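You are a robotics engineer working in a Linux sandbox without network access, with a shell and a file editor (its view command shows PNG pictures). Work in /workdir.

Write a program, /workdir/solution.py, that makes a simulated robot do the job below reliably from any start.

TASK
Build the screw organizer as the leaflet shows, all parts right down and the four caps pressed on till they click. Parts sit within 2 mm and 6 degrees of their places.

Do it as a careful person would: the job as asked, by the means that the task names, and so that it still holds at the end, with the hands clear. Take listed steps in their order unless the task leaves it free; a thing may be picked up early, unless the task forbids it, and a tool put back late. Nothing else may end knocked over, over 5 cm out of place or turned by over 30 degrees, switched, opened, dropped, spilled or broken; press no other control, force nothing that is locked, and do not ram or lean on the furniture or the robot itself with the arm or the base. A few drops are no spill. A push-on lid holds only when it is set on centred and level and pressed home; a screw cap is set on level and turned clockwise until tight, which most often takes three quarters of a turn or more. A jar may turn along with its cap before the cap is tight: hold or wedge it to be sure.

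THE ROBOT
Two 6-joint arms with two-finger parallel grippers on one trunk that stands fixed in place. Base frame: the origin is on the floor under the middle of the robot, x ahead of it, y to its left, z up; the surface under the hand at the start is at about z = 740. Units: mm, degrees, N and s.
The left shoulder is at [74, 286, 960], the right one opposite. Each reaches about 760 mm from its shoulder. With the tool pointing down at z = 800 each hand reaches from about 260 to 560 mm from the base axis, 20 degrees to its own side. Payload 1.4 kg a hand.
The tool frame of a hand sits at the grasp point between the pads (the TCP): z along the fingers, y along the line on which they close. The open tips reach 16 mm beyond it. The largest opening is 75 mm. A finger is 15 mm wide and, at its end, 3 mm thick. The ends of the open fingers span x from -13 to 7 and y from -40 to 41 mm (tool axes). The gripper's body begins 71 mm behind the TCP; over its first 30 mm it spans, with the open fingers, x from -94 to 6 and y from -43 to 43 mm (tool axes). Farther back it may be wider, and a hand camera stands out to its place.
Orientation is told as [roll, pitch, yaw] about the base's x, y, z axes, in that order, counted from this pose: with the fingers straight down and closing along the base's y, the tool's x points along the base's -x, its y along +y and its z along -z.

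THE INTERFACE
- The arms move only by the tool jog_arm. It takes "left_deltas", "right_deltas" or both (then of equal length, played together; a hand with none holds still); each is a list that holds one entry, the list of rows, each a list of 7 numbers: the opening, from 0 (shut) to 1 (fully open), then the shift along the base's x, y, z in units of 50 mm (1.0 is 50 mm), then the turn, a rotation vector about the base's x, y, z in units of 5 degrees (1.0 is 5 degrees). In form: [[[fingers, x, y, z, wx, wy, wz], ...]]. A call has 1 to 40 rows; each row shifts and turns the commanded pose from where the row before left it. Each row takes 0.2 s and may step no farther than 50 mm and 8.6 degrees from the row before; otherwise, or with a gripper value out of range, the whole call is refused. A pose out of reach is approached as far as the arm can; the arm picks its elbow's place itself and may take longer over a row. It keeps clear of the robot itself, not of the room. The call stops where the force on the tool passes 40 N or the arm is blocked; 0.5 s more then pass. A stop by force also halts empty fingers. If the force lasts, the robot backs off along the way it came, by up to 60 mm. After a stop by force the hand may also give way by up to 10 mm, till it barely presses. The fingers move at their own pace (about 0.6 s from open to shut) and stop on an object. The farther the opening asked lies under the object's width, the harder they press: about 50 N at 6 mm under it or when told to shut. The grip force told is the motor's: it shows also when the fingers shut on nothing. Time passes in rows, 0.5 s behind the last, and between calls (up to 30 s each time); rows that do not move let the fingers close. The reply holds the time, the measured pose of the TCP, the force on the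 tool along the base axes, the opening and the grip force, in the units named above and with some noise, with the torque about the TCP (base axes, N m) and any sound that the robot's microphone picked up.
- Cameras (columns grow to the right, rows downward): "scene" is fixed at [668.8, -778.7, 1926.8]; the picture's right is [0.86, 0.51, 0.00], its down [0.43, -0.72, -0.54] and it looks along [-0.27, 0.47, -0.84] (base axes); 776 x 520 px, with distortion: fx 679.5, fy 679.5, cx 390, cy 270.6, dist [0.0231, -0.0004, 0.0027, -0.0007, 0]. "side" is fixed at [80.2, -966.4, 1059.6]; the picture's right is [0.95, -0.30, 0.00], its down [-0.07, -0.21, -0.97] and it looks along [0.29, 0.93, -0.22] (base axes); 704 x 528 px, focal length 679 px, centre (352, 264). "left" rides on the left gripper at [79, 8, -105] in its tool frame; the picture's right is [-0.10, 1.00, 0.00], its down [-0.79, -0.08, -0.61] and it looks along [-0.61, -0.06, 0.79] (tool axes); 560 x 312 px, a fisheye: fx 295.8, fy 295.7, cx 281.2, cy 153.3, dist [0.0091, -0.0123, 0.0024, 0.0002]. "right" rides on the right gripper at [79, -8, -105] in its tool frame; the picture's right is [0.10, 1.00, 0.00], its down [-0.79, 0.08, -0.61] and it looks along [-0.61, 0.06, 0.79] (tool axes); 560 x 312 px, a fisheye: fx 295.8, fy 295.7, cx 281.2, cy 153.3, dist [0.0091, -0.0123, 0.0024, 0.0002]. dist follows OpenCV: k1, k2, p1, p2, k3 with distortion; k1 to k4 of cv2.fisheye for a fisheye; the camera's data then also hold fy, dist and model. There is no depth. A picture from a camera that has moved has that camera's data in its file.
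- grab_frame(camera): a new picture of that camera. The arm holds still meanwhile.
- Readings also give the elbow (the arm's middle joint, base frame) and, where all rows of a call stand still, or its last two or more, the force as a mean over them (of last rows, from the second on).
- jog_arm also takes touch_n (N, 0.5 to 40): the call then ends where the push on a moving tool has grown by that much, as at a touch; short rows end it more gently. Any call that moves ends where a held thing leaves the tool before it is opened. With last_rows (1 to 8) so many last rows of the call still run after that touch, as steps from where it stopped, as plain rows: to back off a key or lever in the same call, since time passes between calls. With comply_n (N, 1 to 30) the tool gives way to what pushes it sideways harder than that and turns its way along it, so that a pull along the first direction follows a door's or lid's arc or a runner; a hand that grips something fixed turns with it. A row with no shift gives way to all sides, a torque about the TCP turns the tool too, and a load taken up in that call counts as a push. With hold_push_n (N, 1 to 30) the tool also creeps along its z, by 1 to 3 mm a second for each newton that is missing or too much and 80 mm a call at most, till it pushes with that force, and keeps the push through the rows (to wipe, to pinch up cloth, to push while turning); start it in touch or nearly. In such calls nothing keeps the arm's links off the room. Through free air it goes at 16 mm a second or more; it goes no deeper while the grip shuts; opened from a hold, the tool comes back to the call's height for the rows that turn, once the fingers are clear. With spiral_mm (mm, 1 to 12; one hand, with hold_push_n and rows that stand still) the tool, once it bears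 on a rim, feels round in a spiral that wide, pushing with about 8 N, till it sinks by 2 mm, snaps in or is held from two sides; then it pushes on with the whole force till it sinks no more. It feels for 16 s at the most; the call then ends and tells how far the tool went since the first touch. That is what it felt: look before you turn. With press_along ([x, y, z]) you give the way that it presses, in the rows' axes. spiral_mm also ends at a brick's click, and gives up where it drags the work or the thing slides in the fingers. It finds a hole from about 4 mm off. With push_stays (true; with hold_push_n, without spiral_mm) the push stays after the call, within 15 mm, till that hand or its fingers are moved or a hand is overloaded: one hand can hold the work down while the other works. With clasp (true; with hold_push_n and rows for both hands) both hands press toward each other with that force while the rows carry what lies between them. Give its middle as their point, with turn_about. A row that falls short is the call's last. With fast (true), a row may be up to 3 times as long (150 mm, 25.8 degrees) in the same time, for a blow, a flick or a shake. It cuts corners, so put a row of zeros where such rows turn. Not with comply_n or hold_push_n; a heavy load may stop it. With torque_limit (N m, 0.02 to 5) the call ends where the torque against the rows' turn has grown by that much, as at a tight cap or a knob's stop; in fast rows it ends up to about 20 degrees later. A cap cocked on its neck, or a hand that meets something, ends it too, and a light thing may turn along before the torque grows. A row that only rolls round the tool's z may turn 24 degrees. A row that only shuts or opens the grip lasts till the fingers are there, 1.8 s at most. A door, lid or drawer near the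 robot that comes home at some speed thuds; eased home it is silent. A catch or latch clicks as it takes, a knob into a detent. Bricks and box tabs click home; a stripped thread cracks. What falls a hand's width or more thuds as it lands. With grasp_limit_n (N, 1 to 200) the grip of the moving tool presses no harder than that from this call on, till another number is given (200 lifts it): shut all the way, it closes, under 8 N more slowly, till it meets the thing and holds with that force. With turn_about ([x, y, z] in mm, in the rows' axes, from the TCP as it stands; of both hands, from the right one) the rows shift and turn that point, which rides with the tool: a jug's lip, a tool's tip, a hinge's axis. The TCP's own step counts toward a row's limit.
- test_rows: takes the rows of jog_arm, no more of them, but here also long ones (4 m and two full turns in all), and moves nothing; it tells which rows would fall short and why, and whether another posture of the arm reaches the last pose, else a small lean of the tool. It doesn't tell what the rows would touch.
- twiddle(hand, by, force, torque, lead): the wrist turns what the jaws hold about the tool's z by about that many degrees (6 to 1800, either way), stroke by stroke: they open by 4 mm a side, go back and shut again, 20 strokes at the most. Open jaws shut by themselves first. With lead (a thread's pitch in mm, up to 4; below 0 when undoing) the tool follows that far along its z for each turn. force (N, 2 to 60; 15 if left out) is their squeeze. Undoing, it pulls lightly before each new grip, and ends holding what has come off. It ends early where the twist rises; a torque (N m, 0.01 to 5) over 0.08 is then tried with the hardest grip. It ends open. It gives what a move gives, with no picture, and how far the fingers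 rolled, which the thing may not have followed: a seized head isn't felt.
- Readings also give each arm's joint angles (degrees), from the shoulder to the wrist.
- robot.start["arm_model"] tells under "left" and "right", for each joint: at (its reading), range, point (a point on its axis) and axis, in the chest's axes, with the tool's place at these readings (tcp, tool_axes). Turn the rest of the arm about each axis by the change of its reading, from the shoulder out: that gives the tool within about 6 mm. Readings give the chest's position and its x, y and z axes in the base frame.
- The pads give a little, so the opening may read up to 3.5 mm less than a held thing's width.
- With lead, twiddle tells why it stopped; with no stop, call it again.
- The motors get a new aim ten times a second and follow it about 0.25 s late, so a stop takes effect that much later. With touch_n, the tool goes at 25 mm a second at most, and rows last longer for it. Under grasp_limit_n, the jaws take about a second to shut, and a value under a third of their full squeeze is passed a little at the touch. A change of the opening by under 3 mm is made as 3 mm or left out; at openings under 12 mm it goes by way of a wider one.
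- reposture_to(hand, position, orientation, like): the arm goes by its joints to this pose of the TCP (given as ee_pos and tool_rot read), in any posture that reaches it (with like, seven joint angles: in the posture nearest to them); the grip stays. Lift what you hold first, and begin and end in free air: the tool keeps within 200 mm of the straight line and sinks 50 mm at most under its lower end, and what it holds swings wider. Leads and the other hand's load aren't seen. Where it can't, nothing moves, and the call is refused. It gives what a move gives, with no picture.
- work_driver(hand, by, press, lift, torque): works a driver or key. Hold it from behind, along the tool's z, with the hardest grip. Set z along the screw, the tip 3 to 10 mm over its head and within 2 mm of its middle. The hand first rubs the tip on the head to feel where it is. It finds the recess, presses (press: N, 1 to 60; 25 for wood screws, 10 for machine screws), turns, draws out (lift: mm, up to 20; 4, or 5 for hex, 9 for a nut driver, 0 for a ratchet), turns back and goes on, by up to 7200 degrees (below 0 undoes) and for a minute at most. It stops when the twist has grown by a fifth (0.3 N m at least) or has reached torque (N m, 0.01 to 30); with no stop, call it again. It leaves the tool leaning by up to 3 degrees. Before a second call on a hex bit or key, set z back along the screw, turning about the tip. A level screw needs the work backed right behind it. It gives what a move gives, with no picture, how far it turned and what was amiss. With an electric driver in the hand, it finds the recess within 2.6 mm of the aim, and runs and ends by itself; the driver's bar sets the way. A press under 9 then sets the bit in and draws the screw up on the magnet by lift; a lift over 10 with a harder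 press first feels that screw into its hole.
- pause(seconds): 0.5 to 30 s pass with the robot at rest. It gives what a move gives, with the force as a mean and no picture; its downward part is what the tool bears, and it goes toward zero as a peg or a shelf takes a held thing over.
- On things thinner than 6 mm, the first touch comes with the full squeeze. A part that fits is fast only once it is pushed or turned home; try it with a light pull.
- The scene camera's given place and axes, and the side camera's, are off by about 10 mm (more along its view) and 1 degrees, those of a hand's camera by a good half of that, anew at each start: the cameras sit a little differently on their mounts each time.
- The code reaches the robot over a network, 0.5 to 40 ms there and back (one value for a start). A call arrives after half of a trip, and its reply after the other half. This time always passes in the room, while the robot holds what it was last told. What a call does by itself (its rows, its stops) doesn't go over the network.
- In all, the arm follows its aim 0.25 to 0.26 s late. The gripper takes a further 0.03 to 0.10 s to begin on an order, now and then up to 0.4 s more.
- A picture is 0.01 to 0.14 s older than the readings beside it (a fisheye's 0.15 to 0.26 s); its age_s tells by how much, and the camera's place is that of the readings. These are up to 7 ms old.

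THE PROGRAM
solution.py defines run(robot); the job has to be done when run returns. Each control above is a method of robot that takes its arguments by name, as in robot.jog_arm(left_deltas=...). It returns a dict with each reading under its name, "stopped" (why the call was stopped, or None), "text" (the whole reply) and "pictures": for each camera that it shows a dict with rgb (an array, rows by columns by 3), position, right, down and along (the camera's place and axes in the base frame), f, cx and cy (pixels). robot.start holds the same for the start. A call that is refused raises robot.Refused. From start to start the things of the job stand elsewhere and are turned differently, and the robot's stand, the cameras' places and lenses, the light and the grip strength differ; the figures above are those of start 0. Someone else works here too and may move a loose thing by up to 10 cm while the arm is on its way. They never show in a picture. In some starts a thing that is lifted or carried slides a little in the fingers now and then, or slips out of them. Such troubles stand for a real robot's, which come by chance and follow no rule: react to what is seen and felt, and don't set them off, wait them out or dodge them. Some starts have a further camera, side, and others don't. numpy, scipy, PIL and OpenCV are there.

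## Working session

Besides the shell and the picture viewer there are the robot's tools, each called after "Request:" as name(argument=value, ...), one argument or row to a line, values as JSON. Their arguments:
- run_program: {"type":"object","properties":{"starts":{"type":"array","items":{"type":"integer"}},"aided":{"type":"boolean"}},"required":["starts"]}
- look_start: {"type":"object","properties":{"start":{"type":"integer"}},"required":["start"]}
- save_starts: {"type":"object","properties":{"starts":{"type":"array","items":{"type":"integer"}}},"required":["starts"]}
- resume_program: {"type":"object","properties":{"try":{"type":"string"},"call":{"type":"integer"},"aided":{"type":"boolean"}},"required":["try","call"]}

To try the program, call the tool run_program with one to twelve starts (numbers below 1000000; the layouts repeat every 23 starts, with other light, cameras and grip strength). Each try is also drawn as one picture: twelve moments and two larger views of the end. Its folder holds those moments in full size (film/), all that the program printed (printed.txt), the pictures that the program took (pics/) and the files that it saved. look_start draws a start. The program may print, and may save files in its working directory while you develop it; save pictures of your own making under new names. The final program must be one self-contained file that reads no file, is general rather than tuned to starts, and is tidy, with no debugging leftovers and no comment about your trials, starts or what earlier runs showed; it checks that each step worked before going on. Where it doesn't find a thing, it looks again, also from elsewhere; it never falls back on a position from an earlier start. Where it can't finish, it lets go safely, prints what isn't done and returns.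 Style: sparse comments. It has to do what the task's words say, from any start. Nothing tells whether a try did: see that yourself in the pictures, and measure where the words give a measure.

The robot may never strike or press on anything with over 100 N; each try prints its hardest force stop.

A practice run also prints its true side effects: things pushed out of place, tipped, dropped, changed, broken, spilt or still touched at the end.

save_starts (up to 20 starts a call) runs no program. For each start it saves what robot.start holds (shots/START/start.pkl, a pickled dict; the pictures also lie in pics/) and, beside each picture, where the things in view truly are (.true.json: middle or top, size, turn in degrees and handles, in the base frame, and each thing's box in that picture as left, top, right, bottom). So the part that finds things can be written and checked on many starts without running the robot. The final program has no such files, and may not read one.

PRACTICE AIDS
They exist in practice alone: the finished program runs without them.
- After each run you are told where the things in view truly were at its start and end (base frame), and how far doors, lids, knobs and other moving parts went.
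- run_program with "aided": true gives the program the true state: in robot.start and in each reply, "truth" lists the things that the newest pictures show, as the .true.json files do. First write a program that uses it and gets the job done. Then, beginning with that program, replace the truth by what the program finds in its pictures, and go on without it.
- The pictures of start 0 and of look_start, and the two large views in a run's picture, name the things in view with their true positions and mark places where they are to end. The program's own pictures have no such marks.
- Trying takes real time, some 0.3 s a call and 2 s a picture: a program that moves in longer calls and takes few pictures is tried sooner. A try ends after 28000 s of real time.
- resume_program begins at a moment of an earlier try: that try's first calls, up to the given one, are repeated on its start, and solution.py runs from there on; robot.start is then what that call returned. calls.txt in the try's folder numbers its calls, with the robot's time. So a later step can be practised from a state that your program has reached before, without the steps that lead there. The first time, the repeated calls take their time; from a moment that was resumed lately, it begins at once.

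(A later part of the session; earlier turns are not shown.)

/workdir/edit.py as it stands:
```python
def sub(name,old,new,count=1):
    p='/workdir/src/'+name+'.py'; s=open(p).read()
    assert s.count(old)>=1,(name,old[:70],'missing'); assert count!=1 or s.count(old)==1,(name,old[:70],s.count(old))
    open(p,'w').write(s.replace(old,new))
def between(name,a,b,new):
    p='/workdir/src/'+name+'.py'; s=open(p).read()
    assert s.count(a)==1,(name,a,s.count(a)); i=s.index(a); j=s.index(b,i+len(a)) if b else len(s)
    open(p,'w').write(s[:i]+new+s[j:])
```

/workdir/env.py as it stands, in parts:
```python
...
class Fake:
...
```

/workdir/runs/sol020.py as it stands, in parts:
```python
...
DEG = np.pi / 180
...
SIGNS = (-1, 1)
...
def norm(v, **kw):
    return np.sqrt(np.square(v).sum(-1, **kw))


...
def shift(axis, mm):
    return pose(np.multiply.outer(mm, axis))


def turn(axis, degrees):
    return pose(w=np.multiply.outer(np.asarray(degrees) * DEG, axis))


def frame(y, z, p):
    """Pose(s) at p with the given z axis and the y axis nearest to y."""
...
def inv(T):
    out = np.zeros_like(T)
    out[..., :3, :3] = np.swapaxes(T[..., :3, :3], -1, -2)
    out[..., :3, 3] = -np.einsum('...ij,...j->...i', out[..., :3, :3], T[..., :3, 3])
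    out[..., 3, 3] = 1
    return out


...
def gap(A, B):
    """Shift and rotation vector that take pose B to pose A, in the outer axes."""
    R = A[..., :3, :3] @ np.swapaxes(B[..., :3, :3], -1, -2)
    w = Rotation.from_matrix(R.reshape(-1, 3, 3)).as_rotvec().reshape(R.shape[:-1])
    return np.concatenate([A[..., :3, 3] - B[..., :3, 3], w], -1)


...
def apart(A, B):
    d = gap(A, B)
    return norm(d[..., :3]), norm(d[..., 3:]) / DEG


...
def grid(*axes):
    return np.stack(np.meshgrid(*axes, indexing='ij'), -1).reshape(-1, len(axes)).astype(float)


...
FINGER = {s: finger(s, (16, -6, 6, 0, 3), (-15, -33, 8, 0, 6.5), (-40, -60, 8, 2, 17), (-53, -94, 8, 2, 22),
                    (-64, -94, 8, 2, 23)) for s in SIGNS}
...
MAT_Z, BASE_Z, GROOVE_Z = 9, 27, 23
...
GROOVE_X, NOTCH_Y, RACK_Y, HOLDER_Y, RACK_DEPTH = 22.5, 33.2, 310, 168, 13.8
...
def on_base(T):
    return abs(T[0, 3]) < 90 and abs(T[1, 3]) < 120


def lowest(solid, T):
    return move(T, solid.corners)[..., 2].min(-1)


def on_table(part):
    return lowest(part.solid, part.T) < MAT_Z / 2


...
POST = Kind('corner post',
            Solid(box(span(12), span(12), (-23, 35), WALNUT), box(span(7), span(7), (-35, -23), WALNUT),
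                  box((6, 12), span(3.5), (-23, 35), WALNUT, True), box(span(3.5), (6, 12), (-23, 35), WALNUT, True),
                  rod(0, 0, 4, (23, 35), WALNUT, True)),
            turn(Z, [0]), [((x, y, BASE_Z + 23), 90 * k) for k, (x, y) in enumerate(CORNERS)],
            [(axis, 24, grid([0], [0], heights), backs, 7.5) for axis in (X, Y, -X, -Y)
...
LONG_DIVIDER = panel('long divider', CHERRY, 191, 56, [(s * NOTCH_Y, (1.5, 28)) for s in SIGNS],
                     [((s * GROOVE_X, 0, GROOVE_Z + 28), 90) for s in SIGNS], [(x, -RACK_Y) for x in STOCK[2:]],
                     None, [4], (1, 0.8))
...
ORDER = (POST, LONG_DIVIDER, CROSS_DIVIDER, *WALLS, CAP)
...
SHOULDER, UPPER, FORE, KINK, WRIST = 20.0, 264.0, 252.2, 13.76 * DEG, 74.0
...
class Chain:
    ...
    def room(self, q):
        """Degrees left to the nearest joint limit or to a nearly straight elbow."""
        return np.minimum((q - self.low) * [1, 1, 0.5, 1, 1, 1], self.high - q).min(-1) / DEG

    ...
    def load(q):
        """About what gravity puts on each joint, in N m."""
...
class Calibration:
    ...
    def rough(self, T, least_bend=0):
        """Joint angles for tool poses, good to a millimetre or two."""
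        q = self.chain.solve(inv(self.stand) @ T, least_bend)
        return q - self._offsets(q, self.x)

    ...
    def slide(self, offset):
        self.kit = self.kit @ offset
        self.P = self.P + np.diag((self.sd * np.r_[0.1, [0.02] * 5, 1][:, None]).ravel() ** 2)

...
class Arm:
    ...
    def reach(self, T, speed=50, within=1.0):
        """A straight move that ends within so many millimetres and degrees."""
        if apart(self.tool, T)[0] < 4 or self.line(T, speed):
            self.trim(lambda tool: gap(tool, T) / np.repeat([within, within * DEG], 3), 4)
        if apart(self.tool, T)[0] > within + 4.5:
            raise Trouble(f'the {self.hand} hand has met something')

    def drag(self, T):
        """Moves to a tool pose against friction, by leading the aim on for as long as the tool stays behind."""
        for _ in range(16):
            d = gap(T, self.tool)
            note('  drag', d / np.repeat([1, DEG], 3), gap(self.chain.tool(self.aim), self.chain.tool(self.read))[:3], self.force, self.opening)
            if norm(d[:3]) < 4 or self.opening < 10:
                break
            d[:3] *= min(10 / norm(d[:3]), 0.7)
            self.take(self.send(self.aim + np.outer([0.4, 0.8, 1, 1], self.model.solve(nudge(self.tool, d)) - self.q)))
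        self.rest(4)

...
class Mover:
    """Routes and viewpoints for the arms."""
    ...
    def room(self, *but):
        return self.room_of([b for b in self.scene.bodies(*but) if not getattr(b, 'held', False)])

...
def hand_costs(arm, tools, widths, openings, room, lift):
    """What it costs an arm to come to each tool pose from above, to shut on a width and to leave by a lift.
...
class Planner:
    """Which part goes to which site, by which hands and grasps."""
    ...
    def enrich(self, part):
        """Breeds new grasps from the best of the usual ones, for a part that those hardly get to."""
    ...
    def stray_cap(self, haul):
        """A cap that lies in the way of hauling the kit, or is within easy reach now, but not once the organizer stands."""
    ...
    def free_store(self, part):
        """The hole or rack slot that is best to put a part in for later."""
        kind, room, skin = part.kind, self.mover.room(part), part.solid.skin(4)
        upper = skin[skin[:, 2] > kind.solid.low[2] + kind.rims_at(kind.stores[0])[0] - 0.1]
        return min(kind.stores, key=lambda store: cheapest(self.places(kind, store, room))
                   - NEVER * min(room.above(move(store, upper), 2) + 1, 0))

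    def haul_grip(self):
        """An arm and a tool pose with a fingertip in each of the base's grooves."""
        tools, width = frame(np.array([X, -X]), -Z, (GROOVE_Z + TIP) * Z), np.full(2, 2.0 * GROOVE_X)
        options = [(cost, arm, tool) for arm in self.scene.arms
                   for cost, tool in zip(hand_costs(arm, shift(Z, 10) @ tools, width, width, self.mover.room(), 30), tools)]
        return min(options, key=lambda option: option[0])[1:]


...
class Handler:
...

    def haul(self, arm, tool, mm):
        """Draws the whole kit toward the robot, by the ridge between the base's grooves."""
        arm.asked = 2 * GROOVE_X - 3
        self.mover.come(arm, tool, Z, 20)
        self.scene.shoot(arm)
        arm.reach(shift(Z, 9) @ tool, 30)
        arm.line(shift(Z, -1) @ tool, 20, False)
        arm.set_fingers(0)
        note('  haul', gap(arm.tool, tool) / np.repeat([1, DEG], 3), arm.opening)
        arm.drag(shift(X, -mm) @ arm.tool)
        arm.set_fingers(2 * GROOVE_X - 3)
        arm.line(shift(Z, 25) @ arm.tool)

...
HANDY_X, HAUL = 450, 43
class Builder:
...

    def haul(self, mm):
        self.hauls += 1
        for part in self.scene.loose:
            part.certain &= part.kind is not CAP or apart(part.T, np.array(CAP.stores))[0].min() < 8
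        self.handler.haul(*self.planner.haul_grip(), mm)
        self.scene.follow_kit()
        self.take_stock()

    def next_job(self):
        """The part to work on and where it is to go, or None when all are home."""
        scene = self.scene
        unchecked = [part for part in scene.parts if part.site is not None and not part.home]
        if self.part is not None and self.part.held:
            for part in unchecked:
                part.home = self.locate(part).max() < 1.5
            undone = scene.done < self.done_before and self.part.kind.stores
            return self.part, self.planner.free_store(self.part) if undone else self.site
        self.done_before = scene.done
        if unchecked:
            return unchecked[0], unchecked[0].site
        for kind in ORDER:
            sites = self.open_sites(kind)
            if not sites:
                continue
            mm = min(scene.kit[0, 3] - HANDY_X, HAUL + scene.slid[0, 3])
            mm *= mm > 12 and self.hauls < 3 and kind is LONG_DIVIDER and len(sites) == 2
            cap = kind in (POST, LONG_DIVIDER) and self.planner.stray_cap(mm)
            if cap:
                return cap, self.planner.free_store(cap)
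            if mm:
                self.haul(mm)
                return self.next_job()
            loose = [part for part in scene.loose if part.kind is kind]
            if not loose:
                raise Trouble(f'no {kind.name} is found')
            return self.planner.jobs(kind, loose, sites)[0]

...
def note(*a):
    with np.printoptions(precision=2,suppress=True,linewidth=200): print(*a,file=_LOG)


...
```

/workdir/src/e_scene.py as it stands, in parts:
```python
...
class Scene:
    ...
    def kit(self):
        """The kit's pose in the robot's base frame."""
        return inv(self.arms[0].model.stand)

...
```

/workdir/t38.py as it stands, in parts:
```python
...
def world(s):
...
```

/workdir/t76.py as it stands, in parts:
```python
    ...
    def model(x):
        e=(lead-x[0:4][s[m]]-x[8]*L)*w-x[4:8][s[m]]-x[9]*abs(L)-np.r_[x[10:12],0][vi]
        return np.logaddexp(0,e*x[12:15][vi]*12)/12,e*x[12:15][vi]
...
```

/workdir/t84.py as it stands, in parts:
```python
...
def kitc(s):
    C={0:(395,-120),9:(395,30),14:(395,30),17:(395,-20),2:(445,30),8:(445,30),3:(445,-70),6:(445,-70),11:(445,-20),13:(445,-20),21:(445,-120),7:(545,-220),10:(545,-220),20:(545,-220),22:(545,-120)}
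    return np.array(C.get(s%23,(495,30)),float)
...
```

```bash
cd /workdir; cat src/b_models.py; cat t41.py t38.py; cat env.py edit.py
```

```text
# ---------------------------------------------------------------- the gripper, in its tool frame

def finger(sign, *sections):
    """A finger with its pad at y = 0, from cross-sections (z, x from, x to, y from, y to)."""
    rings = [[(x, sign * y, z) for x in (x0, x1) for y in (y0, y1)] for z, x0, x1, y0, y1 in sections]
    return Solid(*[Piece(a + b, BLACK) for a, b in zip(rings, rings[1:])])


FULL_OPEN = 75
FINGER_SEEN = {s: finger(s, (12.7, -5.7, 7.15, -0.4, 1.85), (-14.85, -31.2, 7.95, 0.85, 6.4),
                         (-55.1, -61.7, 8.45, 2.4, 22.65), (-62, -61.7, 8.45, 2.4, 22.65)) for s in SIGNS}
FINGER = {s: finger(s, (16, -6, 6, 0, 3), (-15, -33, 8, 0, 6.5), (-40, -60, 8, 2, 17), (-53, -94, 8, 2, 22),
                    (-64, -94, 8, 2, 23)) for s in SIGNS}
PAD = np.array([p for p in grid(np.arange(-29, 7, 2), [0], np.arange(-13, 16, 2)) if FINGER[1].holds(p + 0.5 * Y)])
PALM = Solid(box((-96, 8), span(50), (-86, -64), BLACK), box((-97, -14), span(31), (-104, -86), BLACK),
             box((-75, -14), span(31), (-195, -104), BLACK), box((-14, 70), span(15), (-131, -113), BLACK),
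             Piece([(x, y, z) for x, z in ((89, -97), (69, -113), (85, -134), (105, -118)) for y in span(22)], BLACK))
LINKS = (Solid(box(span(38), span(38), (-20, 295), UNKNOWN)),
         Solid(Piece([(x, y, z) for x, z in ((-92, -10), (36, -30), (-40, 270), (36, 270)) for y in span(38)], UNKNOWN)),
         Solid(box((-95, -28), span(33), span(33), BLACK), box((-85, 34), span(36), (-105, -30), BLACK)))


def gripper(T, opening, fingers=FINGER):
    return [Body(fingers[s], T @ shift(Y, s * opening / 2)) for s in SIGNS] + [Body(PALM, T)]


def finger_points(opening):
    """Points on both fingers, for one opening or several."""
    return np.concatenate([FINGER[s].skin(6) + np.multiply.outer(s * opening / 2, Y)[..., None, :] for s in SIGNS], -2)


# ---------------------------------------------------------------- the kit

MAT_Z, BASE_Z, GROOVE_Z = 9, 27, 23
STOCK = (-87, -29, 29, 87)
CORNERS = ((-70, -100), (70, -100), (70, 100), (-70, 100))
GROOVE_X, NOTCH_Y, RACK_Y, HOLDER_Y, RACK_DEPTH = 22.5, 33.2, 310, 168, 13.8


def fixed_kit():
    def block(xs, ys, top, *cuts):
        return Body(Solid(box(xs, ys, (MAT_Z, top), PINE), *cuts))

    bodies = [Body(Solid(box(span(114.8), span(415), (0, MAT_Z), MAT))),
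              block(span(87.8), span(117.8), BASE_Z,
                    *[box(span(7.45, x), span(7.45, y), (BASE_Z - 13, BASE_Z), PINE, True) for x, y in CORNERS],
                    *[box(span(3.8, s * GROOVE_X), span(96.5), (GROOVE_Z, BASE_Z), PINE, True) for s in SIGNS]),
              block(span(103.7), span(17.8, HOLDER_Y), 22,
                    *[box(span(8.1, x), span(8.1, HOLDER_Y), (MAT_Z, 22), PINE, True) for x in STOCK]),
              block(span(103.7), span(15, -HOLDER_Y), 19,
                    *[rod(x, -HOLDER_Y, 4.5, (MAT_Z, 19), PINE, True) for x in STOCK])]
    for s in SIGNS:
        bodies += [block(span(5, s * 95), span(49.2), 16.2), block(span(39.3), span(5, s * 125), 16.2)]
        for y in (RACK_Y + s * 45, -RACK_Y + s * 54):
            bodies.append(block(span(99.8), span(6.8, y), 22.8,
                                *[box(span(4.2, x), span(6.8, y), (MAT_Z, 22.8), PINE, True) for x in STOCK]))
    return bodies


KIT = fixed_kit()


def on_base(T):
    return abs(T[0, 3]) < 90 and abs(T[1, 3]) < 120


def lowest(solid, T):
    return move(T, solid.corners)[..., 2].min(-1)


def on_table(part):
    return lowest(part.solid, part.T) < MAT_Z / 2


class Kind:
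    """A kind of part; twins are the turns that leave it looking the same.

    On its way into a site it passes rims at the given heights, where its keys must be in line with its
    mates to within play (along and across).
    """

    def __init__(self, name, solid, twins, sites, pinches, stock, mate, rims, keys, play):
        self.name, self.solid, self.twins, self.pinches, self.mate, self.rims = name, solid, twins, pinches, mate, rims
        self.material, self.press = solid.adds[0].material, 28 if name == 'cap' else 15
        self.sites = [pose(p) @ turn(Z, yaw) for p, yaw in sites]
        self.keys, self.play = np.array(keys, float), np.array(play)
        self.stock = [pose([x, y, MAT_Z - solid.low[2]]) @ turn(Z, 90) for x, y in stock]
        self.stores = self.stock or [pose([x, -HOLDER_Y, 25]) for x in STOCK] * (name == 'cap')

    def rims_at(self, site):
        return [RACK_DEPTH] if self.stock and not on_base(site) else self.rims

    def foot(self, T):
        return T @ shift(Z, self.solid.low[2])

    def slack(self, site):
        """The covariance, about its foot, of a part that rests in a site."""
        along, across = 0.6 * self.play
        swing = across / self.solid.high[0] / DEG
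        return spread((along, across, 0.2), (0.6, min(swing, 0.6), swing), site)

    def graded(self, G, widths):
        """Those of some grasps that hold: tool poses in the part's frame, widths between the pads, costs for a weak hold."""
        def overlap(k):
            faces = (move(G[k], PAD + s * (widths[k, None, None] / 2 - 0.5) * Y) for s in SIGNS)
            return 4 * np.min([self.solid.holds(face).sum(1) for face in faces], 0)

        area = np.concatenate([overlap(k) for k in batches(np.arange(len(G)), 200)])
        ok = (area >= 30) & (move(inv(G), self.solid.corners)[..., 2].min(1) > -52)
        G, widths, area = G[ok], widths[ok], area[ok]
        return G, widths, 25 / area + (33 / area) ** 4 + (norm(G[:, :2, 3]) / 70) ** 2 + 2 * (widths > 60)

    def grasps(self):
        rows = [(axis, way, anchor - back * way, np.full(3, width)) for axis, width, anchors, backs, step in self.pinches
                for way in move(turn(axis, np.arange(0, 360, step)), np.roll(axis, 1)[None])[:, 0]
                for anchor in anchors for back in backs]
        axes, ways, places, widths = np.array(rows, float).transpose(1, 0, 2)
        return self.graded(frame(axes, ways, places), widths[:, 0])


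def panel(name, material, length, height, notches, sites, stock, mate, rims, play, key=None):
    a, h = length / 2, height / 2
    solid = Solid(box(span(a), span(3), span(h), material),
                  *[box(span(3.85, x), span(3), zs, material, True) for x, zs in notches])
    along = np.linspace(10 - a, a - 10, int(length / 12))
    rim = np.vstack([grid(along, [0], (8 - h, h - 8)), grid((8 - a, a - 8), [0], (-8, 8))])
    twins = turn(Z, (0, 180)) if notches else products(turn(Z, (0, 180)), turn(X, (0, 180)))
    pinches = [(Y, 6, rim, (0, 6), 7.5)] + [(s * Z, height, grid(along[1::2], [0], [0]), (13.7, 16), 7.5) for s in SIGNS]
    return Kind(name, solid, twins, sites, pinches, stock, mate, rims, grid(span(key or a), [0], [-h]), play)


POST = Kind('corner post',
            Solid(box(span(12), span(12), (-23, 35), WALNUT), box(span(7), span(7), (-35, -23), WALNUT),
                  box((6, 12), span(3.5), (-23, 35), WALNUT, True), box(span(3.5), (6, 12), (-23, 35), WALNUT, True),
                  rod(0, 0, 4, (23, 35), WALNUT, True)),
            turn(Z, [0]), [((x, y, BASE_Z + 23), 90 * k) for k, (x, y) in enumerate(CORNERS)],
            [(axis, 24, grid([0], [0], heights), backs, 7.5) for axis in (X, Y, -X, -Y)
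             for heights, backs in (((29, 20, 8, -4, -15), (0, 7)), ((32, -19), (12,)))]
            + [(s * Z, 70, [np.zeros(3)], (6, 10, 14), 2.5) for s in SIGNS], [], None, [12],
            grid(span(7), span(7), [-35]), (0.5, 0.5))
LONG_DIVIDER = panel('long divider', CHERRY, 191, 56, [(s * NOTCH_Y, (1.5, 28)) for s in SIGNS],
                     [((s * GROOVE_X, 0, GROOVE_Z + 28), 90) for s in SIGNS], [(x, -RACK_Y) for x in STOCK[2:]],
                     None, [4], (1, 0.8))
CROSS_DIVIDER = panel('cross divider', CHERRY, 131, 52, [(s * GROOVE_X, (-26, 1)) for s in SIGNS],
                      [((0, s * NOTCH_Y, BASE_Z + 26), 0) for s in SIGNS], [(x, -RACK_Y) for x in STOCK[:2]],
                      LONG_DIVIDER, [52, 25.5], (0.85, 0.85), GROOVE_X)
LONG_WALL = panel('long wall', PINE, 187, 57, [], [((s * 70, 0, BASE_Z + 28.5), 90) for s in SIGNS],
                  [(x, RACK_Y) for x in STOCK[2:]], POST, [58, 58], (2, 0.5))
SHORT_WALL = panel('short wall', PINE, 127, 57, [], [((0, s * 100, BASE_Z + 28.5), 0) for s in SIGNS],
                   [(x, RACK_Y) for x in STOCK[:2]], POST, [58, 58], (2, 0.5))
CAP = Kind('cap', Solid(rod(0, 0, (14.9, 14.9, 10, 3), (-6, 5, 6.7, 8), WALNUT),
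                        rod(0, 0, (2.6, 3.8, 3.8), (-14, -12.6, -6), PINE)),
           turn(Z, np.arange(0, 360, 15)), [((x, y, BASE_Z + 58 + 6), 0) for x, y in CORNERS],
           [(s * Y, 30, [np.zeros(3)], (5, 8, 11, 14), 7.5) for s in SIGNS], [], POST, [8], [(0, 0, -14)], (0.7, 0.7))
CAP_TIPPED = 34
WALLS = (LONG_WALL, SHORT_WALL)
ORDER = (POST, LONG_DIVIDER, CROSS_DIVIDER, *WALLS, CAP)


class Part(Body):
    """One loose part. T is None while it is not known where it is.

    site is the place that it was let go in, and home tells that it was found right down in it.
    clicks_before counts the clicks that had been heard when it was brought there.
    """

    def __init__(self, kind, T=None):
        super().__init__(kind.solid, T)
        self.kind, self.site, self.fails, self.clicks_before = kind, None, 0, 0
        self.held = self.home = False
        self.views, self.certain = [], T is not None

    def settle(self, fit, views):
        """Takes the pose found in some pictures."""
        self.T, self.views = fit.T, seeing(views, self.kind, fit.T)
        self.certain = fit.quality > (0.55 if self.kind.stock else 0.68) and fit.lead > 22 and len(self.views) > 1
from t38 import *
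G0=[k.grasps for k in ORDER]
for s in (map(int,sys.argv[1:]) if sys.argv[1:] else range(23)):
    for k,g in zip(ORDER,G0): k.grasps=g
    sc=world(s); b=Builder(Fake(load(s))); b.scene=sc; mv=b.mover=Mover(sc); pl=b.planner=Planner(sc,mv); t0=time.time(); out=''; last=None
    log=[]; note=lambda *a:log.append(a)
    import __main__,env; env.note=note
    for p in sc.loose: pl.enrich(p)
    while True:
        try: job=b.next_job()
        except Trouble as e: out+=' ?'; break
        if job is None: break
        part,site=job; out+=' |'*(part.kind is not last); last=part.kind
        try:
            holds,T=pl.holds(part,site); out+=' '+''.join(h.arm.hand[0] for h in holds)+'%.0f'%float(log[-1][2])
            lean=apart(inv(part.T)@T,part.kind.twins)[1].min(); out+='/%d'%round(lean)*bool(lean>1)
        except Trouble as e: out+=' X%s'%part.T[:2,3].round()
        part.T=site
        if any(site is h for h in CAP_HOLDER): out+='H'
        else: part.site=site; part.home=True
    print(s,out,'%.0fs'%(time.time()-t0),flush=True)
from env import *
def world(s):
    sc=Scene(Fake(load(s))); K=kitT(s)
    for a in sc.arms: a.model.kit=K; a.model.x[0]=0
    t=truth(s); posts=[p for p in sc.parts if p.kind is POST]; caps=[p for p in sc.parts if p.kind is CAP]
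    for o in t:
        c=np.array(o['centre'])-K[:3,3]; yaw=o['yaw']
        if 'corner post' in o['name']:
            p=posts.pop(); p.T=pose(c)@turn(Z,yaw)@(np.eye(4) if c[2]>30 else turn(X,90*(1 if c[1]%2<1 else -1))@turn(Z,90*RANDOM.integers(4))); p.info=o
        if 'cap' in o['name']:
            p=caps.pop(); p.info=o
            p.T=pose(c)@turn(Z,yaw)@turn(Y,o['tilt'])@shift(Z,3)
            p.T=shift(Z,max(0,-lowest(CAP.solid,p.T)))@p.T
    sc.parts=[p for p in sc.parts if p.T is not None]
    return sc
if __name__=='__main__':
  for s in (map(int,sys.argv[1:]) if sys.argv[1:] else range(23)):
    sc=world(s); mv=Mover(sc); out=[]; t0=time.time()
    for kind in ORDER:
        parts=[p for p in sc.parts if p.kind is kind]; gc=kind.grasps[2]
        pick={(a,p):Reach(a,kind,p.T,mv.room(p),20,7).cost for a in sc.arms for p in parts}
        place={(a,k):Reach(a,kind,S,mv.room(*parts),kind.entry+8,4).cost for a in sc.arms for k,S in enumerate(kind.sites)}
        D=np.array([[min((pick[a,p]+place[a,k]+gc).min() for a in sc.arms) for k in range(len(kind.sites))] for p in parts])
        best=min(itertools.permutations(range(len(kind.sites)),len(parts)),key=lambda pm:sum(min(D[i,k],50) for i,k in enumerate(pm)))
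        txt=''
        for i,k in enumerate(best):
            p=parts[i]; f=lambda tab,x:''.join(a.hand[0] for a in sc.arms if tab[a,x].min()<NEVER) or '-'
            txt+=' %.1f'%D[i,k] if D[i,k]<NEVER else ' [%s>%s %s]'%(f(pick,p),f(place,k),getattr(p,'info',{}).get('tilt',''))
        for i,k in enumerate(best): parts[i].T=kind.sites[k]
        out.append(txt)
    print(s,kitc(s).astype(int),' |'.join(out),flush=True)
import os; os.environ['OMP_NUM_THREADS']='1'; os.environ['OPENBLAS_NUM_THREADS']='1'
import time,glob,sys
from tools import *
for f in sorted(glob.glob('/workdir/src/*.py')): exec(compile(open(f).read(),f,'exec'))
np.set_printoptions(precision=2,suppress=True,linewidth=170)
def kitc(s):
    t=truth(s); w=[o['centre'] for o in t if 'wall' in o['name'] or 'divider' in o['name']]
    C={0:(395,-120),9:(395,30),14:(395,30),17:(395,-20),2:(445,30),8:(445,30),3:(445,-70),6:(445,-70),11:(445,-20),13:(445,-20),21:(445,-120),7:(545,-220),10:(545,-220),20:(545,-220),22:(545,-120)}
    return np.array(C.get(s%23,(495,30)),float)
def kitT(s): return pose([*kitc(s),740])
def overlay(v,B,k=2,others=[],im=None):
    if im is None: im=cv2.resize(np.clip(v.smooth*1.3,0,255).astype(np.uint8),None,fx=k,fy=k,interpolation=cv2.INTER_CUBIC)
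    o=Outline(v,B,others,v.eye,2,1.5)
    t,w=o.match(np.zeros(6),0.8)
    for u,ww in zip(o.pixels,w):
        cv2.circle(im,tuple(np.round(((u+.5)*k-.5)*16).astype(int)),8,(0,255,0) if ww>.5 else (255,0,255),-1,cv2.LINE_AA,4)
    return im
def rp(f):
    p=json.load(open(f[:-4]+'.json')); p['rgb']=cv2.imread(f)[...,::-1].copy(); return p
class Fake:
    Refused=RuntimeError
    def __init__(s,start): s.start=start
class Replay:
    Refused=RuntimeError
    def __init__(s,folder,check=True):
        s.start,s.calls=load_calls(folder); s.n=0; s.t=0
    def __getattr__(s,name):
        def call(**kw):
            n,k,r=s.calls[s.n]; s.n+=1
            assert n==name,(n,name,s.n)
            if isinstance(r,Exception): raise r
            r=dict(r); s.t=r.get('time_s',s.t)
            if r.get('pictures'): r['pictures']={k:{**p,'rgb':cv2.imdecode(p['rgb'],1)} for k,p in r['pictures'].items()}
            return r
        return call
VERB=[True]
def note(*a):
    if VERB[0]: print(*a)
SOLIDS={k.name:k.solid for k in ORDER}; SOLIDS.update({'F%d'%s:FINGER_SEEN[s] for s in SIGNS}); SOLIDS['P']=PALM; SOLIDS.update({'L%d'%i:s for i,s in enumerate(LINKS)})
KINDS={k.name:k for k in ORDER}
class Rec:
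    def __init__(s,folder):
        folder='/workdir/runs/'+folder; s.start,s.calls=load_calls(folder); s.fits=pickle.load(open(folder+'/fits.pkl','rb'))
    def view(s,d):
        p=s.calls[d['call']][2]['pictures'][d['name']]; v=View({**p,'rgb':cv2.imdecode(p['rgb'],1)})
        v.T=d['T']; v.cast=d['cast']; v.robot=[Body(SOLIDS[n],T) for n,T in d['robot']]; return v
    def get(s,f): return [s.view(d) for d in f['views']], KIT+[Body(SOLIDS[n],T) for n,T in f['others']]
    def show(s,f,T=None,k=2,crop=None):
        views,others=s.get(f); ims=[]
        for v in views:
            b=Body(SOLIDS[f['kind']],f['fit'] if T is None else T); im=overlay(v,[b],k,others)
            if crop:
                c=v.project(b.T[:3,3][None])[0]; x,y=np.clip(c-np.array(crop)/2,0,v.size-crop).astype(int); im=im[y*k:(y+crop[1])*k,x*k:(x+crop[0])*k]
            ims.append(im)
        return ims
def sub(name,old,new,count=1):
    p='/workdir/src/'+name+'.py'; s=open(p).read()
    assert s.count(old)>=1,(name,old[:70],'missing'); assert count!=1 or s.count(old)==1,(name,old[:70],s.count(old))
    open(p,'w').write(s.replace(old,new))
def between(name,a,b,new):
    p='/workdir/src/'+name+'.py'; s=open(p).read()
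    assert s.count(a)==1,(name,a,s.count(a)); i=s.index(a); j=s.index(b,i+len(a)) if b else len(s)
    open(p,'w').write(s[:i]+new+s[j:])
```

```bash
cd /workdir; cat > e14.py <<'EOF'
from edit import *
between('h_plan','    def haul_grip(self):','\n\ndef starts_of','''    def haul_grip(self):
        """An arm and a tool pose with a fingertip in each of the base's grooves, or None if there is none in easy reach."""
        side, y, tilt = grid(SIGNS, np.arange(-60, 61, 15), np.arange(-30, 31, 10)).T
        tools = frame(np.outer(side, X), turn(X, tilt)[:, :3, :3] @ -Z, np.outer(y, Y))
        tools[:, 2, 3] = GROOVE_Z - lowest(FINGER[1], tools)
        width, askew = np.full(len(tools), 2 * GROOVE_X), (y / 40) ** 2 + (tilt / 20) ** 2
        options = [(cost, arm, tool) for arm in self.scene.arms for cost, tool in
                   zip(askew + hand_costs(arm, shift(Z, 10) @ tools, width, width, self.mover.room(), 30), tools)]
        cost, arm, tool = min(options, key=lambda option: option[0])
        note('  haul grip', cost, arm.hand, tool[:3, 3], tool[:3, 2], arm.model.rough(tool) / DEG)
        return (arm, tool) if cost < 12 else None
''')
EOF
PYTHONPATH=. python e14.py; cat > t90.py <<'EOF'
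from t38 import *
for s in (1,4,7,22,2,3,21):
    sc=world(s); mv=Mover(sc); pl=Planner(sc,mv)
    for p,site in zip([p for p in sc.parts if p.kind is POST],POST.sites): p.T=p.site=site; p.home=True
    print(s,kitc(s)); pl.haul_grip()
EOF
python t90.py
```

```text
1 [495.  30.]
  haul grip 1.6688408778704908 left [ 0.  30.  39.8] [ 0.   -0.17 -0.98] [-30.33  60.95  55.71  57.22   8.69  59.29]
4 [495.  30.]
  haul grip 1.668703034690687 left [ 0.  30.  39.8] [ 0.   -0.17 -0.98] [-30.34  60.93  55.72  57.24   8.69  59.27]
7 [ 545. -220.]
  haul grip 0.6828762327416847 right [ 0.  0. 39.] [ 0.  0. -1.] [ 4.23 58.22 62.39 58.51 -0.   94.23]
22 [ 545. -120.]
  haul grip 1.12485155956329 right [ -0. -15.  39.] [ 0.  0. -1.] [ 14.01  62.21  54.58  62.31  -0.   104.01]
2 [445.  30.]
  haul grip 0.812394688431961 left [ 0.   0.  39.8] [ 0.   -0.17 -0.98] [-36.46  53.75  69.71  49.56   8.09  53.12]
3 [445. -70.]
  haul grip 0.6007984036805898 right [ 0.  0. 39.] [ 0.  0. -1.] [ 35.42  54.66  69.33  55.16  -0.   -54.58]
21 [ 445. -120.]
  haul grip 0.5147753828018162 right [ 0.  0. 39.] [ 0.  0. -1.] [ 30.19  48.59  80.99  49.62  -0.   -59.81]
```

```bash
cd /workdir; cat > e15.py <<'EOF'
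from edit import *
between('p_main','            mm = min(scene.kit','            loose = [part','''            mm = min(scene.kit[0, 3] - HANDY_X, HAUL + scene.slid[0, 3])
            grip = kind is LONG_DIVIDER and len(sites) == 2 and mm > 12 and self.hauls < 3 and self.planner.haul_grip()
            cap = kind in (POST, LONG_DIVIDER) and self.planner.stray_cap(mm if grip else 0)
            if cap:
                return cap, self.planner.free_store(cap)
            if grip:
                self.haul(*grip, mm)
                return self.next_job()
''')
sub('p_main','    def haul(self, mm):','    def haul(self, arm, tool, mm):')
sub('p_main','self.handler.haul(*self.planner.haul_grip(), mm)','self.handler.haul(arm, tool, mm)')
sub('d_arm','for _ in range(16):\n            d = gap(T, self.tool)','for _ in range(24):\n            d = gap(T, self.tool)')
sub('d_arm','d[:3] *= min(10 / norm(d[:3]), 0.7)','d[:3] *= min(10 / norm(d[:3]), 0.5)')
sub('d_arm','if norm(d[:3]) < 4 or self.opening < 10:','if norm(d[:3]) < 5 or self.opening < 10:')
EOF
PYTHONPATH=. python e15.py; cat src/e_scene.py src/g_room.py
```

```text
# ---------------------------------------------------------------- what is where

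def match_kit(view, bodies, yaws, reach):
    """Slides a drawing of the kit over the picture as laid onto the table. Gives the score and the kit's offset."""
    step, weights, start = 5, np.array([3, 2, 0.6]), view.T
    sizes = np.array([135, 435])
    best = -1, np.eye(4)
    for yaw in yaws:
        view.T = turn(Z, -yaw) @ start
        xs, ys = (np.arange(-n, n + 1, step) for n in sizes)
        material = Hits(bodies, view.eye, unit(grid(xs, ys, [20]) - view.eye)).material
        drawing = np.float32(LIT[np.where(material == UNKNOWN, TABLE, material)] * weights).reshape(len(xs), -1, 3)
        xs, ys = (np.arange(-n, n + 1, step) for n in sizes + reach)
        pixels = view.project(grid(xs, ys, [20]))
        seen = view.shows(pixels) & (Hits(view.blockers, view.eye, unit(grid(xs, ys, [20]) - view.eye)).body < 0)
        laid = np.clip(view.tint(pixels), -1.2, 1.2) * weights
        laid, seen = np.float32(laid * seen[:, None]).reshape(len(xs), -1, 3), np.float32(seen).reshape(len(xs), -1)

        def total(a, b):
            return cv2.matchTemplate(a, np.ascontiguousarray(b), cv2.TM_CCORR)

        ones = np.ones(drawing.shape[:2], np.float32)
        n = total(seen, ones) + 1
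        a = np.stack([total(np.ascontiguousarray(laid[..., c]), ones) for c in range(3)], -1)
        b = np.stack([total(seen, drawing[..., c]) for c in range(3)], -1)
        score = (total(laid, drawing) - (a * b).sum(-1) / n) / np.sqrt(
            (total((laid ** 2).sum(-1), ones) - (a * a).sum(-1) / n + 50)
            * (total(seen, (drawing ** 2).sum(-1)) - (b * b).sum(-1) / n + 50))
        i, j = np.unravel_index(score.argmax(), score.shape)
        if score[i, j] > best[0]:
            best = score[i, j], turn(Z, yaw) @ pose([i * step - reach, j * step - reach, 0])
    view.T = start
    return best


class Trouble(Exception):
    """A step did not work."""


class Stopped(Trouble):
    """The robot cut a move short."""


class Scene:
    """The arms, the parts and the cameras, all placed in the kit's frame."""

    def __init__(self, robot):
        self.robot = robot
        self.arms = [Arm(robot, hand) for hand in ('left', 'right')]
        self.arms[0].other, self.arms[1].other = self.arms[::-1]
        self.parts = [Part(kind, T) for kind in ORDER for T in kind.stock or [None] * len(kind.sites)]
        self.mounts, self.placed_at, self.slid = {}, {}, np.eye(4)

    @property
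    def kit(self):
        """The kit's pose in the robot's base frame."""
        return inv(self.arms[0].model.stand)

    @property
    def clicks(self):
        return sum(arm.clicks for arm in self.arms)

    @property
    def done(self):
        return sum(part.home for part in self.parts)

    @property
    def loose(self):
        return [p for p in self.parts if p.T is not None and p.site is None and not p.held]

    def bodies(self, *but):
        return KIT + [p for p in self.parts if p.T is not None and p not in but]

    def _landmarks(self):
        """What a camera is placed by, and what may hide it."""
        loose = [p for p in self.parts if p.T is not None and not (p.home or p.kind.stock and p.certain and not p.fails)]
        return self.bodies(*loose), loose

    def _grab(self, name):
        view = View(self.robot.grab_frame(camera=name)['pictures'][name])
        view.name = name
        return view

    def _put(self, view, T):
        view.T = T
        view.blockers = self.arms[0].bodies() + self.arms[1].bodies()

    def find_kit(self):
        """Finds the kit in the fixed cameras' pictures, and those cameras by the kit."""
        marks, _ = self._landmarks()
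        for name in ('scene', 'side'):
            if name not in self.robot.start['pictures'] or name in self.mounts:
                continue
            view = self._grab(name)
            kit = self.arms[0].model.kit
            self._put(view, inv(kit) @ view.told)
            score, offset = match_kit(view, marks, range(-30, 31, 5), 80 if self.mounts else 350)
            view.T = inv(offset) @ view.T
            view.tune(marks)
            L = lever(np.zeros(3), view.eye)
            cov = L @ spread(6, (1, 1, 2.5)) @ L.T + spread((10, 10, 15), 0.05)
            if fit_camera(view, view.T, cov, marks, [], (14, 6, 3, 2), 600).quality > 0.42 and score > 0.4:
                if not self.mounts:
                    self.arms[0].model.kit = self.arms[1].model.kit = kit @ offset
                self.mounts[name] = view.T
        return bool(self.mounts)

    def follow_kit(self):
        """Looks whether the kit has slid on the table, and if so tells all places anew."""
        (name, mount), (marks, loose) = next(iter(self.mounts.items())), self._landmarks()
        view, = self.shoot(name)
        L, ends = lever(np.zeros(3), view.eye), grid(span(115), span(415), [0])
        cov = L @ spread((4, 4, 0.05), (0.01, 0.01, 0.6)) @ L.T + spread(0.01, 0.001)
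        fit = fit_camera(view, mount, cov, marks, loose, (6, 3, 2))
        if fit.quality < 0.55:
            view.T = mount
            start = inv(match_kit(view, marks, range(-15, 16, 3), 110)[1]) @ mount
            fit = max(fit, fit_camera(view, start, cov * 2, marks, loose, (10, 5, 3, 2), 300), key=lambda fit: fit.score)
        d = gap(mount @ inv(fit.T), np.eye(4)) * [1, 1, 0, 0, 0, 1]
        offset = pose(d[:3], d[3:])
        note('kit', d / np.repeat([1, DEG], 3), 'q %.2f n %d' % (fit.quality, fit.count))
        if fit.quality > 0.42 and norm(move(offset, ends) - ends).max() > 2:
            note('KIT SLID')
            self.mounts = {name: inv(offset) @ T for name, T in self.mounts.items()}
            self.slid, self.placed_at = self.slid @ offset, {}
            for part in self.parts:
                if part.T is not None and on_table(part):
                    part.T, part.views = inv(offset) @ part.T, []
            for arm in self.arms:
                arm.model.slide(offset)
                arm.take(arm.read)

    def shoot(self, *cameras):
        """New pictures from hands or named fixed cameras, each with its camera placed."""
        views = [self._grab(getattr(camera, 'hand', camera)) for camera in cameras]
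        for camera, view in zip(cameras, views):
            if isinstance(camera, Arm):
                self._place(camera, view)
            else:
                self._put(view, self.mounts[camera])
                view.tune(self.bodies())
        return views

    def _place(self, arm, view):
        model, (marks, loose) = arm.model, self._landmarks()
        moved = abs(arm.read - self.placed_at.get(arm, np.inf)).max() > 0.01 * DEG
        view.T = arm.tool @ model.mount()
        if moved and arm.part is None:
            self._fit_fingers(arm, view)
        T, cov, J = model.predict(lambda x: model.links(arm.q, x)[3] @ model.mount(x))
        self._put(view, T)
        view.tune(marks + loose)
        doubt = view.doubt(cov)
        starts = [(T, doubt)]
        if doubt > 10:
            starts += [(inv(match_kit(view, marks, range(-6, 7, 3), 60)[1]) @ T, 8), (T, doubt / 2)]
        view.fit = max((fit_camera(view, T, cov, marks, loose, *stages_for(pixels), start) for start, pixels in starts),
                       key=lambda fit: fit.score)
        view.placed = view.fit.quality > 0.45 and view.fit.count > 20 * min(doubt, 10)
        if view.placed:
            view.T, view.cov = view.fit.T, view.fit.cov
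            if moved:
                model.update(T, cov, J, view.fit)
            note('    cam', arm.hand, gap(view.T, T) / np.repeat([1, DEG], 3), 'q %.2f n %d' % (view.fit.quality, view.fit.count))
            self.placed_at[arm] = arm.read
            arm.take(arm.read)
            view.tune(marks + loose)
        else:
            note('    cam LOST', arm.hand, 'q %.2f n %d' % (view.fit.quality, view.fit.count))
            view.T, view.cov = T, cov

    def _fit_fingers(self, arm, view):
        """Refines the camera's place on the hand by the fingers' outline."""
        T, cov, J = arm.model.predict(lambda x: view.T @ inv(arm.model.mount(x)))
        doubt = np.sqrt(np.trace(cov[:3, :3])) * 1.5
        if doubt > 0.6 and abs(arm.opening - arm.asked) < 2:
            cov = cov + spread(0.5, 0.3)
            fit = fit_bodies(lambda T: gripper(T, min(arm.asked, 74.4), FINGER_SEEN)[:2], T, cov, [view], self.bodies(),
                             *stages_for(doubt + 1))
            if fit.quality > 0.5:
                arm.model.update(T, cov, J, fit)


# ---------------------------------------------------------------- moving without touching anything

LEAFLET_X, BEAM_X, BEAM_TOP = 186, 168, 120
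LEAST_BEND, SHOULDER_X = 20 * DEG, 130
HANDS_APART, LIMBS_APART, BACK_OFF = 32, 52, 50
NOBODY = (np.full((1, 3), 1e4),) * 3


class Room:
    """The height of all that stands on and round the table, on a millimetre grid, widened by several margins."""

    HALF = np.array([420, 600])

    def __init__(self, bodies, kit, slid):
        cells = np.ogrid[-self.HALF[0]:self.HALF[0] + 1, -self.HALF[1]:self.HALF[1] + 1]
        ahead, x, y = (np.float32(row[0] * cells[0] + row[1] * cells[1] + row[3]) for row in (kit[0], slid[0], slid[1]))
        leaflet = np.clip((x - LEAFLET_X) * 2, 0, 250) * (abs(y) < 250)
        height = np.float32(functools.reduce(np.maximum, [
            BEAM_TOP * (ahead < BEAM_X), leaflet, 2000 * (x > 395), 165 * (y > 475) * (x > -165), 70 * (y < -440)]))
        for body in bodies:
            for piece in body.solid.adds:
                corners = move(body.T, piece.corners)
                cells = np.clip(np.round(corners[:, :2] + self.HALF), 0, 2 * self.HALF).astype(np.int32)
                low, high = cells.min(0), cells.max(0) + 1
                patch = np.zeros(high - low, np.float32)
                cv2.fillConvexPoly(patch, cv2.convexHull((cells - low)[:, ::-1].copy()), float(corners[:, 2].max()))
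                area = height[low[0]:high[0], low[1]:high[1]]
                np.maximum(area, patch, out=area)
        self.maps = {r: cv2.dilate(height, cv2.getStructuringElement(cv2.MORPH_ELLIPSE if r < 6 else cv2.MORPH_RECT,
                                                                     (2 * r + 1,) * 2)) for r in (2, 5, 9, 18)}

    def above(self, points, margin):
        """How far the lowest of each set of points lies above what is within a margin of it."""
        cells = np.clip(points[..., :2] + self.HALF + 0.5, 0, 2 * self.HALF).astype(np.int32)
        return (points[..., 2] - self.maps[margin][cells[..., 0], cells[..., 1]]).min(-1)


class Mover:
    """Routes and viewpoints for the arms."""

    def __init__(self, scene):
        self.scene, self.rooms = scene, {}

    def room(self, *but):
        return self.room_of([b for b in self.scene.bodies(*but) if not getattr(b, 'held', False)])

    def room_of(self, bodies):
        key = np.round([b.T for b in bodies] + [self.scene.kit / 30], 1).tobytes()
        if key not in self.rooms:
            self.rooms = {**dict(list(self.rooms.items())[-2:]), key: Room(bodies, self.scene.kit, self.scene.slid)}
        return self.rooms[key]

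    @staticmethod
    def cloud(arm, q):
        """Points on the fingers, on the hand with its load as that may slide and swing, and on the arm."""
        fingers, hand, limbs = arm.points(q, arm.gape)
        if arm.part is not None:
            load = np.vstack(move(turn(Y, span(6)) @ arm.grip, arm.part.solid.skin(12)))
            hand = np.concatenate([hand, move(arm.model.tool(q), load) - 6 * Z], -2)
        return fingers, hand, limbs

    def spare(self, arm, q, others=None):
        """Millimetres to spare beyond the margins for free travel, at each posture. others: the other arm's cloud."""
        fingers, hand, limbs = self.cloud(arm, q)
        room = self.room()
        spare = np.min([room.above(fingers, 9) - 10, room.above(hand, 18) - 12, room.above(limbs, 18) - 15,
                        move(self.scene.kit, np.concatenate([fingers, hand], 1))[..., 0].min(1) - SHOULDER_X], 0)
        ok = spare > -20
        spare[ok] = np.minimum(spare[ok], between((fingers[ok, ::3], hand[ok], limbs[ok]),
                                                  others or self.cloud(arm.other, arm.other.q)))
        return spare

    def route(self, arm, goal):
        """Joint waypoints to a posture, or None."""
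        def raised(q, mm):
            return arm.model.rough(shift(Z, mm) @ arm.model.tool(q), LEAST_BEND)

        def length(way):
            return norm(np.diff([arm.q, *way], axis=0) * [2, 2, 2, 1, 1, 0.6]).sum()

        ends = np.minimum(self.spare(arm, np.array([arm.q, goal])), 0)
        ups = [[[]] + [[raised(q, mm)] for mm in (50, 110)] for q in (arm.q, goal)]
        middles = [[]] + [[np.r_[swing, parked(arm)[1:4], q[4:] * k]] for q in (arm.q, goal) for k in (0, 1)
                          for swing in (arm.q[0], goal[0], parked(arm)[0])]
        ways = [a + m + b + [goal] for a in ups[0] for b in ups[1] for m in middles]
        ways.sort(key=length)
        wild = (arm.q + goal) / 2 + RANDOM.normal(size=(80, 6)) * 30 * DEG
        ways += sorted([ups[0][1] * (k % 2) + [q] + ups[1][1] * (k % 2) + [goal] for k, q in enumerate(wild)], key=length)
        for way in ways:
            if len(way) > 1 and arm.chain.room(np.array(way[:-1])).min() < 2:
                continue
            path = interpolate([arm.q, *way], 1.5)
            gone = [np.r_[0, np.cumsum(abs(np.diff(p, axis=0)).max(1))] / DEG for p in (path, path[::-1])]
            least = np.minimum(np.where(gone[0] < 12, ends[0], 0), np.where(gone[1][::-1] < 12, ends[1], 0)) - 1.5
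            if all((self.spare(arm, path[k::4]) > least[k::4]).all() for k in (1, 3, 0, 2) if k < len(path)):
                return way

    def go(self, arm, goal):
        """Travels to a posture; the other arm makes way if it has to."""
        self.make_way(arm, goal[None])
        if not self.try_go(arm, goal):
            self.park(arm.other)
            if not self.try_go(arm, goal):
                raise Trouble(f'no free way for the {arm.hand} arm')

    def try_go(self, arm, goal):
        if abs(goal - arm.q).max() < 0.3 * DEG:
            return True
        way = self.route(arm, goal)
        if way is not None:
            arm.travel(way)
        return way is not None

    def park(self, arm):
        if abs(arm.q - parked(arm)).max() > 5 * DEG and not self.try_go(arm, parked(arm)):
            raise Trouble(f'no free way back for the {arm.hand} arm')

    def make_way(self, arm, q):
        """Parks the other arm if it is too near to some postures."""
        if between(self.cloud(arm, q), self.cloud(arm.other, arm.other.q)).min() < 0:
            self.park(arm.other)

    def separate(self, arm):
        """Takes an empty hand a little away from the other arm, if it is too near to it."""
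        others = self.cloud(arm.other, arm.other.q)
        if distance(self.cloud(arm, arm.q[None])[0], np.vstack(others[:2]))[0] < 20:
            arm.line(self.clear(arm, arm.tool, -arm.tool[:3, 2], BACK_OFF))
        elif between(self.cloud(arm, arm.q[None]), others)[0] < -8:
            q = arm.q + RANDOM.normal(size=(150, 6)) * 3 * DEG * np.linspace(0, 1, 150)[:, None]
            own = self.spare(arm, q, NOBODY)
            q = q[(own >= min(own[0], 0)) & (arm.chain.room(q) >= min(arm.chain.room(arm.q), 2))]
            arm.travel([q[between(self.cloud(arm, q), others).argmax()]])

    def clear(self, arm, T, way, least=15):
        """The nearest tool pose along a way from T from which the arm may travel freely."""
        q = arm.model.rough(shift(way, np.arange(least, least + 100, 5)) @ T, LEAST_BEND)
        count = max(np.cumprod(arm.chain.room(q) > 1).sum(), 1)
        return arm.model.tool(q[np.minimum(self.spare(arm, q[:count], NOBODY), 2).argmax()])

    def come(self, arm, T, way, least=15, beyond=0):
        """Travels to where a straight move to the tool pose T, or beyond it, can begin, and gives that pose."""
        start, end = self.clear(arm, T, way, least), shift(way, -beyond) @ T
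        self.make_way(arm, arm.model.rough(nudge(end, np.outer(np.linspace(0, 1, 5), gap(start, end))), LEAST_BEND))
        self.go(arm, arm.model.solve(start))
        return start

    def approach(self, arm, T):
        """Travels to a tool pose close to the other hand, the last of the way along the fingers."""
        backs = T @ shift(Z, -np.arange(0, 100, 10))
        q = arm.model.rough(backs)
        count = max(np.cumprod(arm.chain.room(q) > 1).sum(), 1)
        k = np.minimum(self.spare(arm, q[:count]), 2).argmax()
        if not self.try_go(arm, arm.model.solve(backs[k])):
            raise Trouble('no free way to the other hand')
        if k:
            arm.line(T)

    def leave(self, arm, way, least=15):
        return arm.line(self.clear(arm, arm.tool, way, least), 60)

    def vantages(self, arm, target, distances, elevations, cost, count, others=None):
        """Free postures from which the hand's camera looks at a point, cheapest first, with the camera's poses."""
        n = 6000
        up, around = RANDOM.uniform(*elevations, n) * DEG, RANDOM.uniform(0, 2 * np.pi, n)
        back = np.stack([np.cos(up) * np.cos(around), np.cos(up) * np.sin(around), np.sin(up)], 1)
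        cameras = frame(RANDOM.normal(size=(n, 3)) - Z * 2 * np.cos(up)[:, None], -back,
                        target + back * RANDOM.uniform(*distances, (n, 1)))
        cameras = cameras @ pose(w=RANDOM.uniform((-19, -12, 0), (-11, 12, 0), (n, 3)) * DEG)
        q = arm.model.rough(cameras @ inv(arm.model.mount()))
        ok = arm.chain.room(q) > 6
        q, cameras = q[ok], cameras[ok]
        order = np.argsort(cost(q, cameras) + norm(q - arm.q) * 0.15)
        found = []
        for k in batches(order[:600], 40):
            found += list(k[self.spare(arm, q[k], others) > 3])
            if len(found) >= count:
                break
        return q[found[:count]], cameras[found[:count]]


def distance(sets, others):
    """The least distance of each set of points from some others, up to 80 mm."""
    others = others.reshape(-1, 3)
    near = ((sets > others.min(0) - 80) & (sets < others.max(0) + 80)).all(-1)
    gaps = np.full(near.shape, 80.0)
    if near.any():
        gaps[near] = np.minimum(cKDTree(others).query(sets[near], distance_upper_bound=80)[0], 80)
    return gaps.min(-1)


def between(own, other):
    """Millimetres to spare between one arm's clouds and all of the other arm's."""
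    hand, other_hand = np.concatenate(own[:2], -2), np.concatenate(other[:2], -2)
    return np.min([distance(hand, other_hand) - HANDS_APART, distance(own[2], other_hand) - LIMBS_APART,
                   distance(np.concatenate([hand, own[2]], -2), other[2]) - LIMBS_APART], 0)


def parked(arm):
    return np.array([arm.side * 22, 0, 92, 72, 0, 0]) * DEG
```

```bash
cd /workdir; nproc; cat > t41.py <<'EOF'
from t38 import *
G0=[k.grasps for k in ORDER]
for s in (map(int,sys.argv[1:]) if sys.argv[1:] else range(23)):
    for k,g in zip(ORDER,G0): k.grasps=g
    sc=world(s); b=Builder(Fake(load(s))); b.scene=sc; mv=b.mover=Mover(sc); pl=b.planner=Planner(sc,mv); t0=time.time(); out=''; last=None
    log=[]; note=lambda *a:log.append(a)
    import __main__,env; env.note=note
    def haul(arm,tool,mm):
        global out
        b.hauls+=1; offset=shift(X,-(mm-6)); sc.slid=sc.slid@offset; out+=' HAUL%d'%mm
        for p in sc.parts:
            if on_table(p): p.T=inv(offset)@p.T
        for a in sc.arms: a.model.slide(offset)
    b.haul=haul
    for p in sc.loose: pl.enrich(p)
    while True:
        try: job=b.next_job()
        except Trouble as e: out+=' ?'; break
        if job is None: break
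        part,site=job; out+=' |'*(part.kind is not last); last=part.kind
        try:
            holds,T=pl.holds(part,site); out+=' '+''.join(h.arm.hand[0] for h in holds)+'%.0f'%float(log[-1][2])
            lean=apart(inv(part.T)@T,part.kind.twins)[1].min(); out+='/%d'%round(lean)*bool(lean>1)
            q=holds[0].arm.model.rough(T@holds[0].G); bend=(q[2]-KINK)/DEG; out+='b%d'%bend*bool(bend<30)
        except Trouble as e: out+=' X%s'%part.T[:2,3].round()
        part.T=site
        if not on_base(site): out+='H'
        else: part.site=site; part.home=True
    print(s,out,'%.0fs'%(time.time()-t0),flush=True)
EOF
time (for g in "0 4 8 12 16 20" "1 5 9 13 17 21" "2 6 10 14 18 22" "3 7 11 15 19"; do timeout 560 python t41.py $g > "t41_${g:0:1}.txt" 2>&1 & done; wait); cat t41_?.txt | sort -n
```

```text
2
0  | l1 r1 l1 r1 | r1 r0 | r1 r1 | r2 l1 | r1 l1 | r2 r3 r2 r2 113s
1  | l2 l2 l0 l1 | lr10H HAUL43 | r1 r1 | r2 r1 | l2 l1 | l1 l1 | r3 l3 r4 r2 122s
2  | lr10 l1 l1 l1 | r1 r1 | r2 r1 | l1 l1 | l1 l1 | r2 l2 r4 r2 129s
3  | l1 r2 r1 rl12 | r1 r1 | r1 r1 | l5 l1 | r2 l1 | r2 r4 r2 r2 145s
4  | lr10 l2 l2 l0 | r2H HAUL43 | r1 r1 | r2 r1 | l2 l1 | l1 l1 | r2 l3 r3 r2 142s
5  | l2 r1 l1 l0 HAUL43 | r1 r1 | r2 r1 | l2 l1 | l1 l1 | r3 l4 r3 r2 106s
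7  | rlr21H | lrl22 r2 lr13 r1 HAUL43 | r6/6 r1 | r1 r1 | lr16/6 r5/2 | r1 r2 | r4 r3 r2 r2 332s
8  | l1 r2 l1 l1 | r1 r1 | r2 r1 | l1 l1 | l1 l1 | r2 l2 r4 r2 107s
9  | l1 l1 l1 l1 | r1 r1 | r1 r1 | l1 l0 | l1 l1 | r3 r2 r2 r2 123s
12  | r4H | l3 l1 l1 l2 | r3H HAUL43 | r1 r1 | r1 r2 | l2 l1 | l1 l1 | l3 r3 r2 r4 116s
13  | l1 r1 l1 l1 | r1 r1 | r1 r1 | l2 l1 | l1 l2 | rl11 r3 r2 r2 105s
real	9m20.035s
user	18m24.595s
sys	0m1.473s
```

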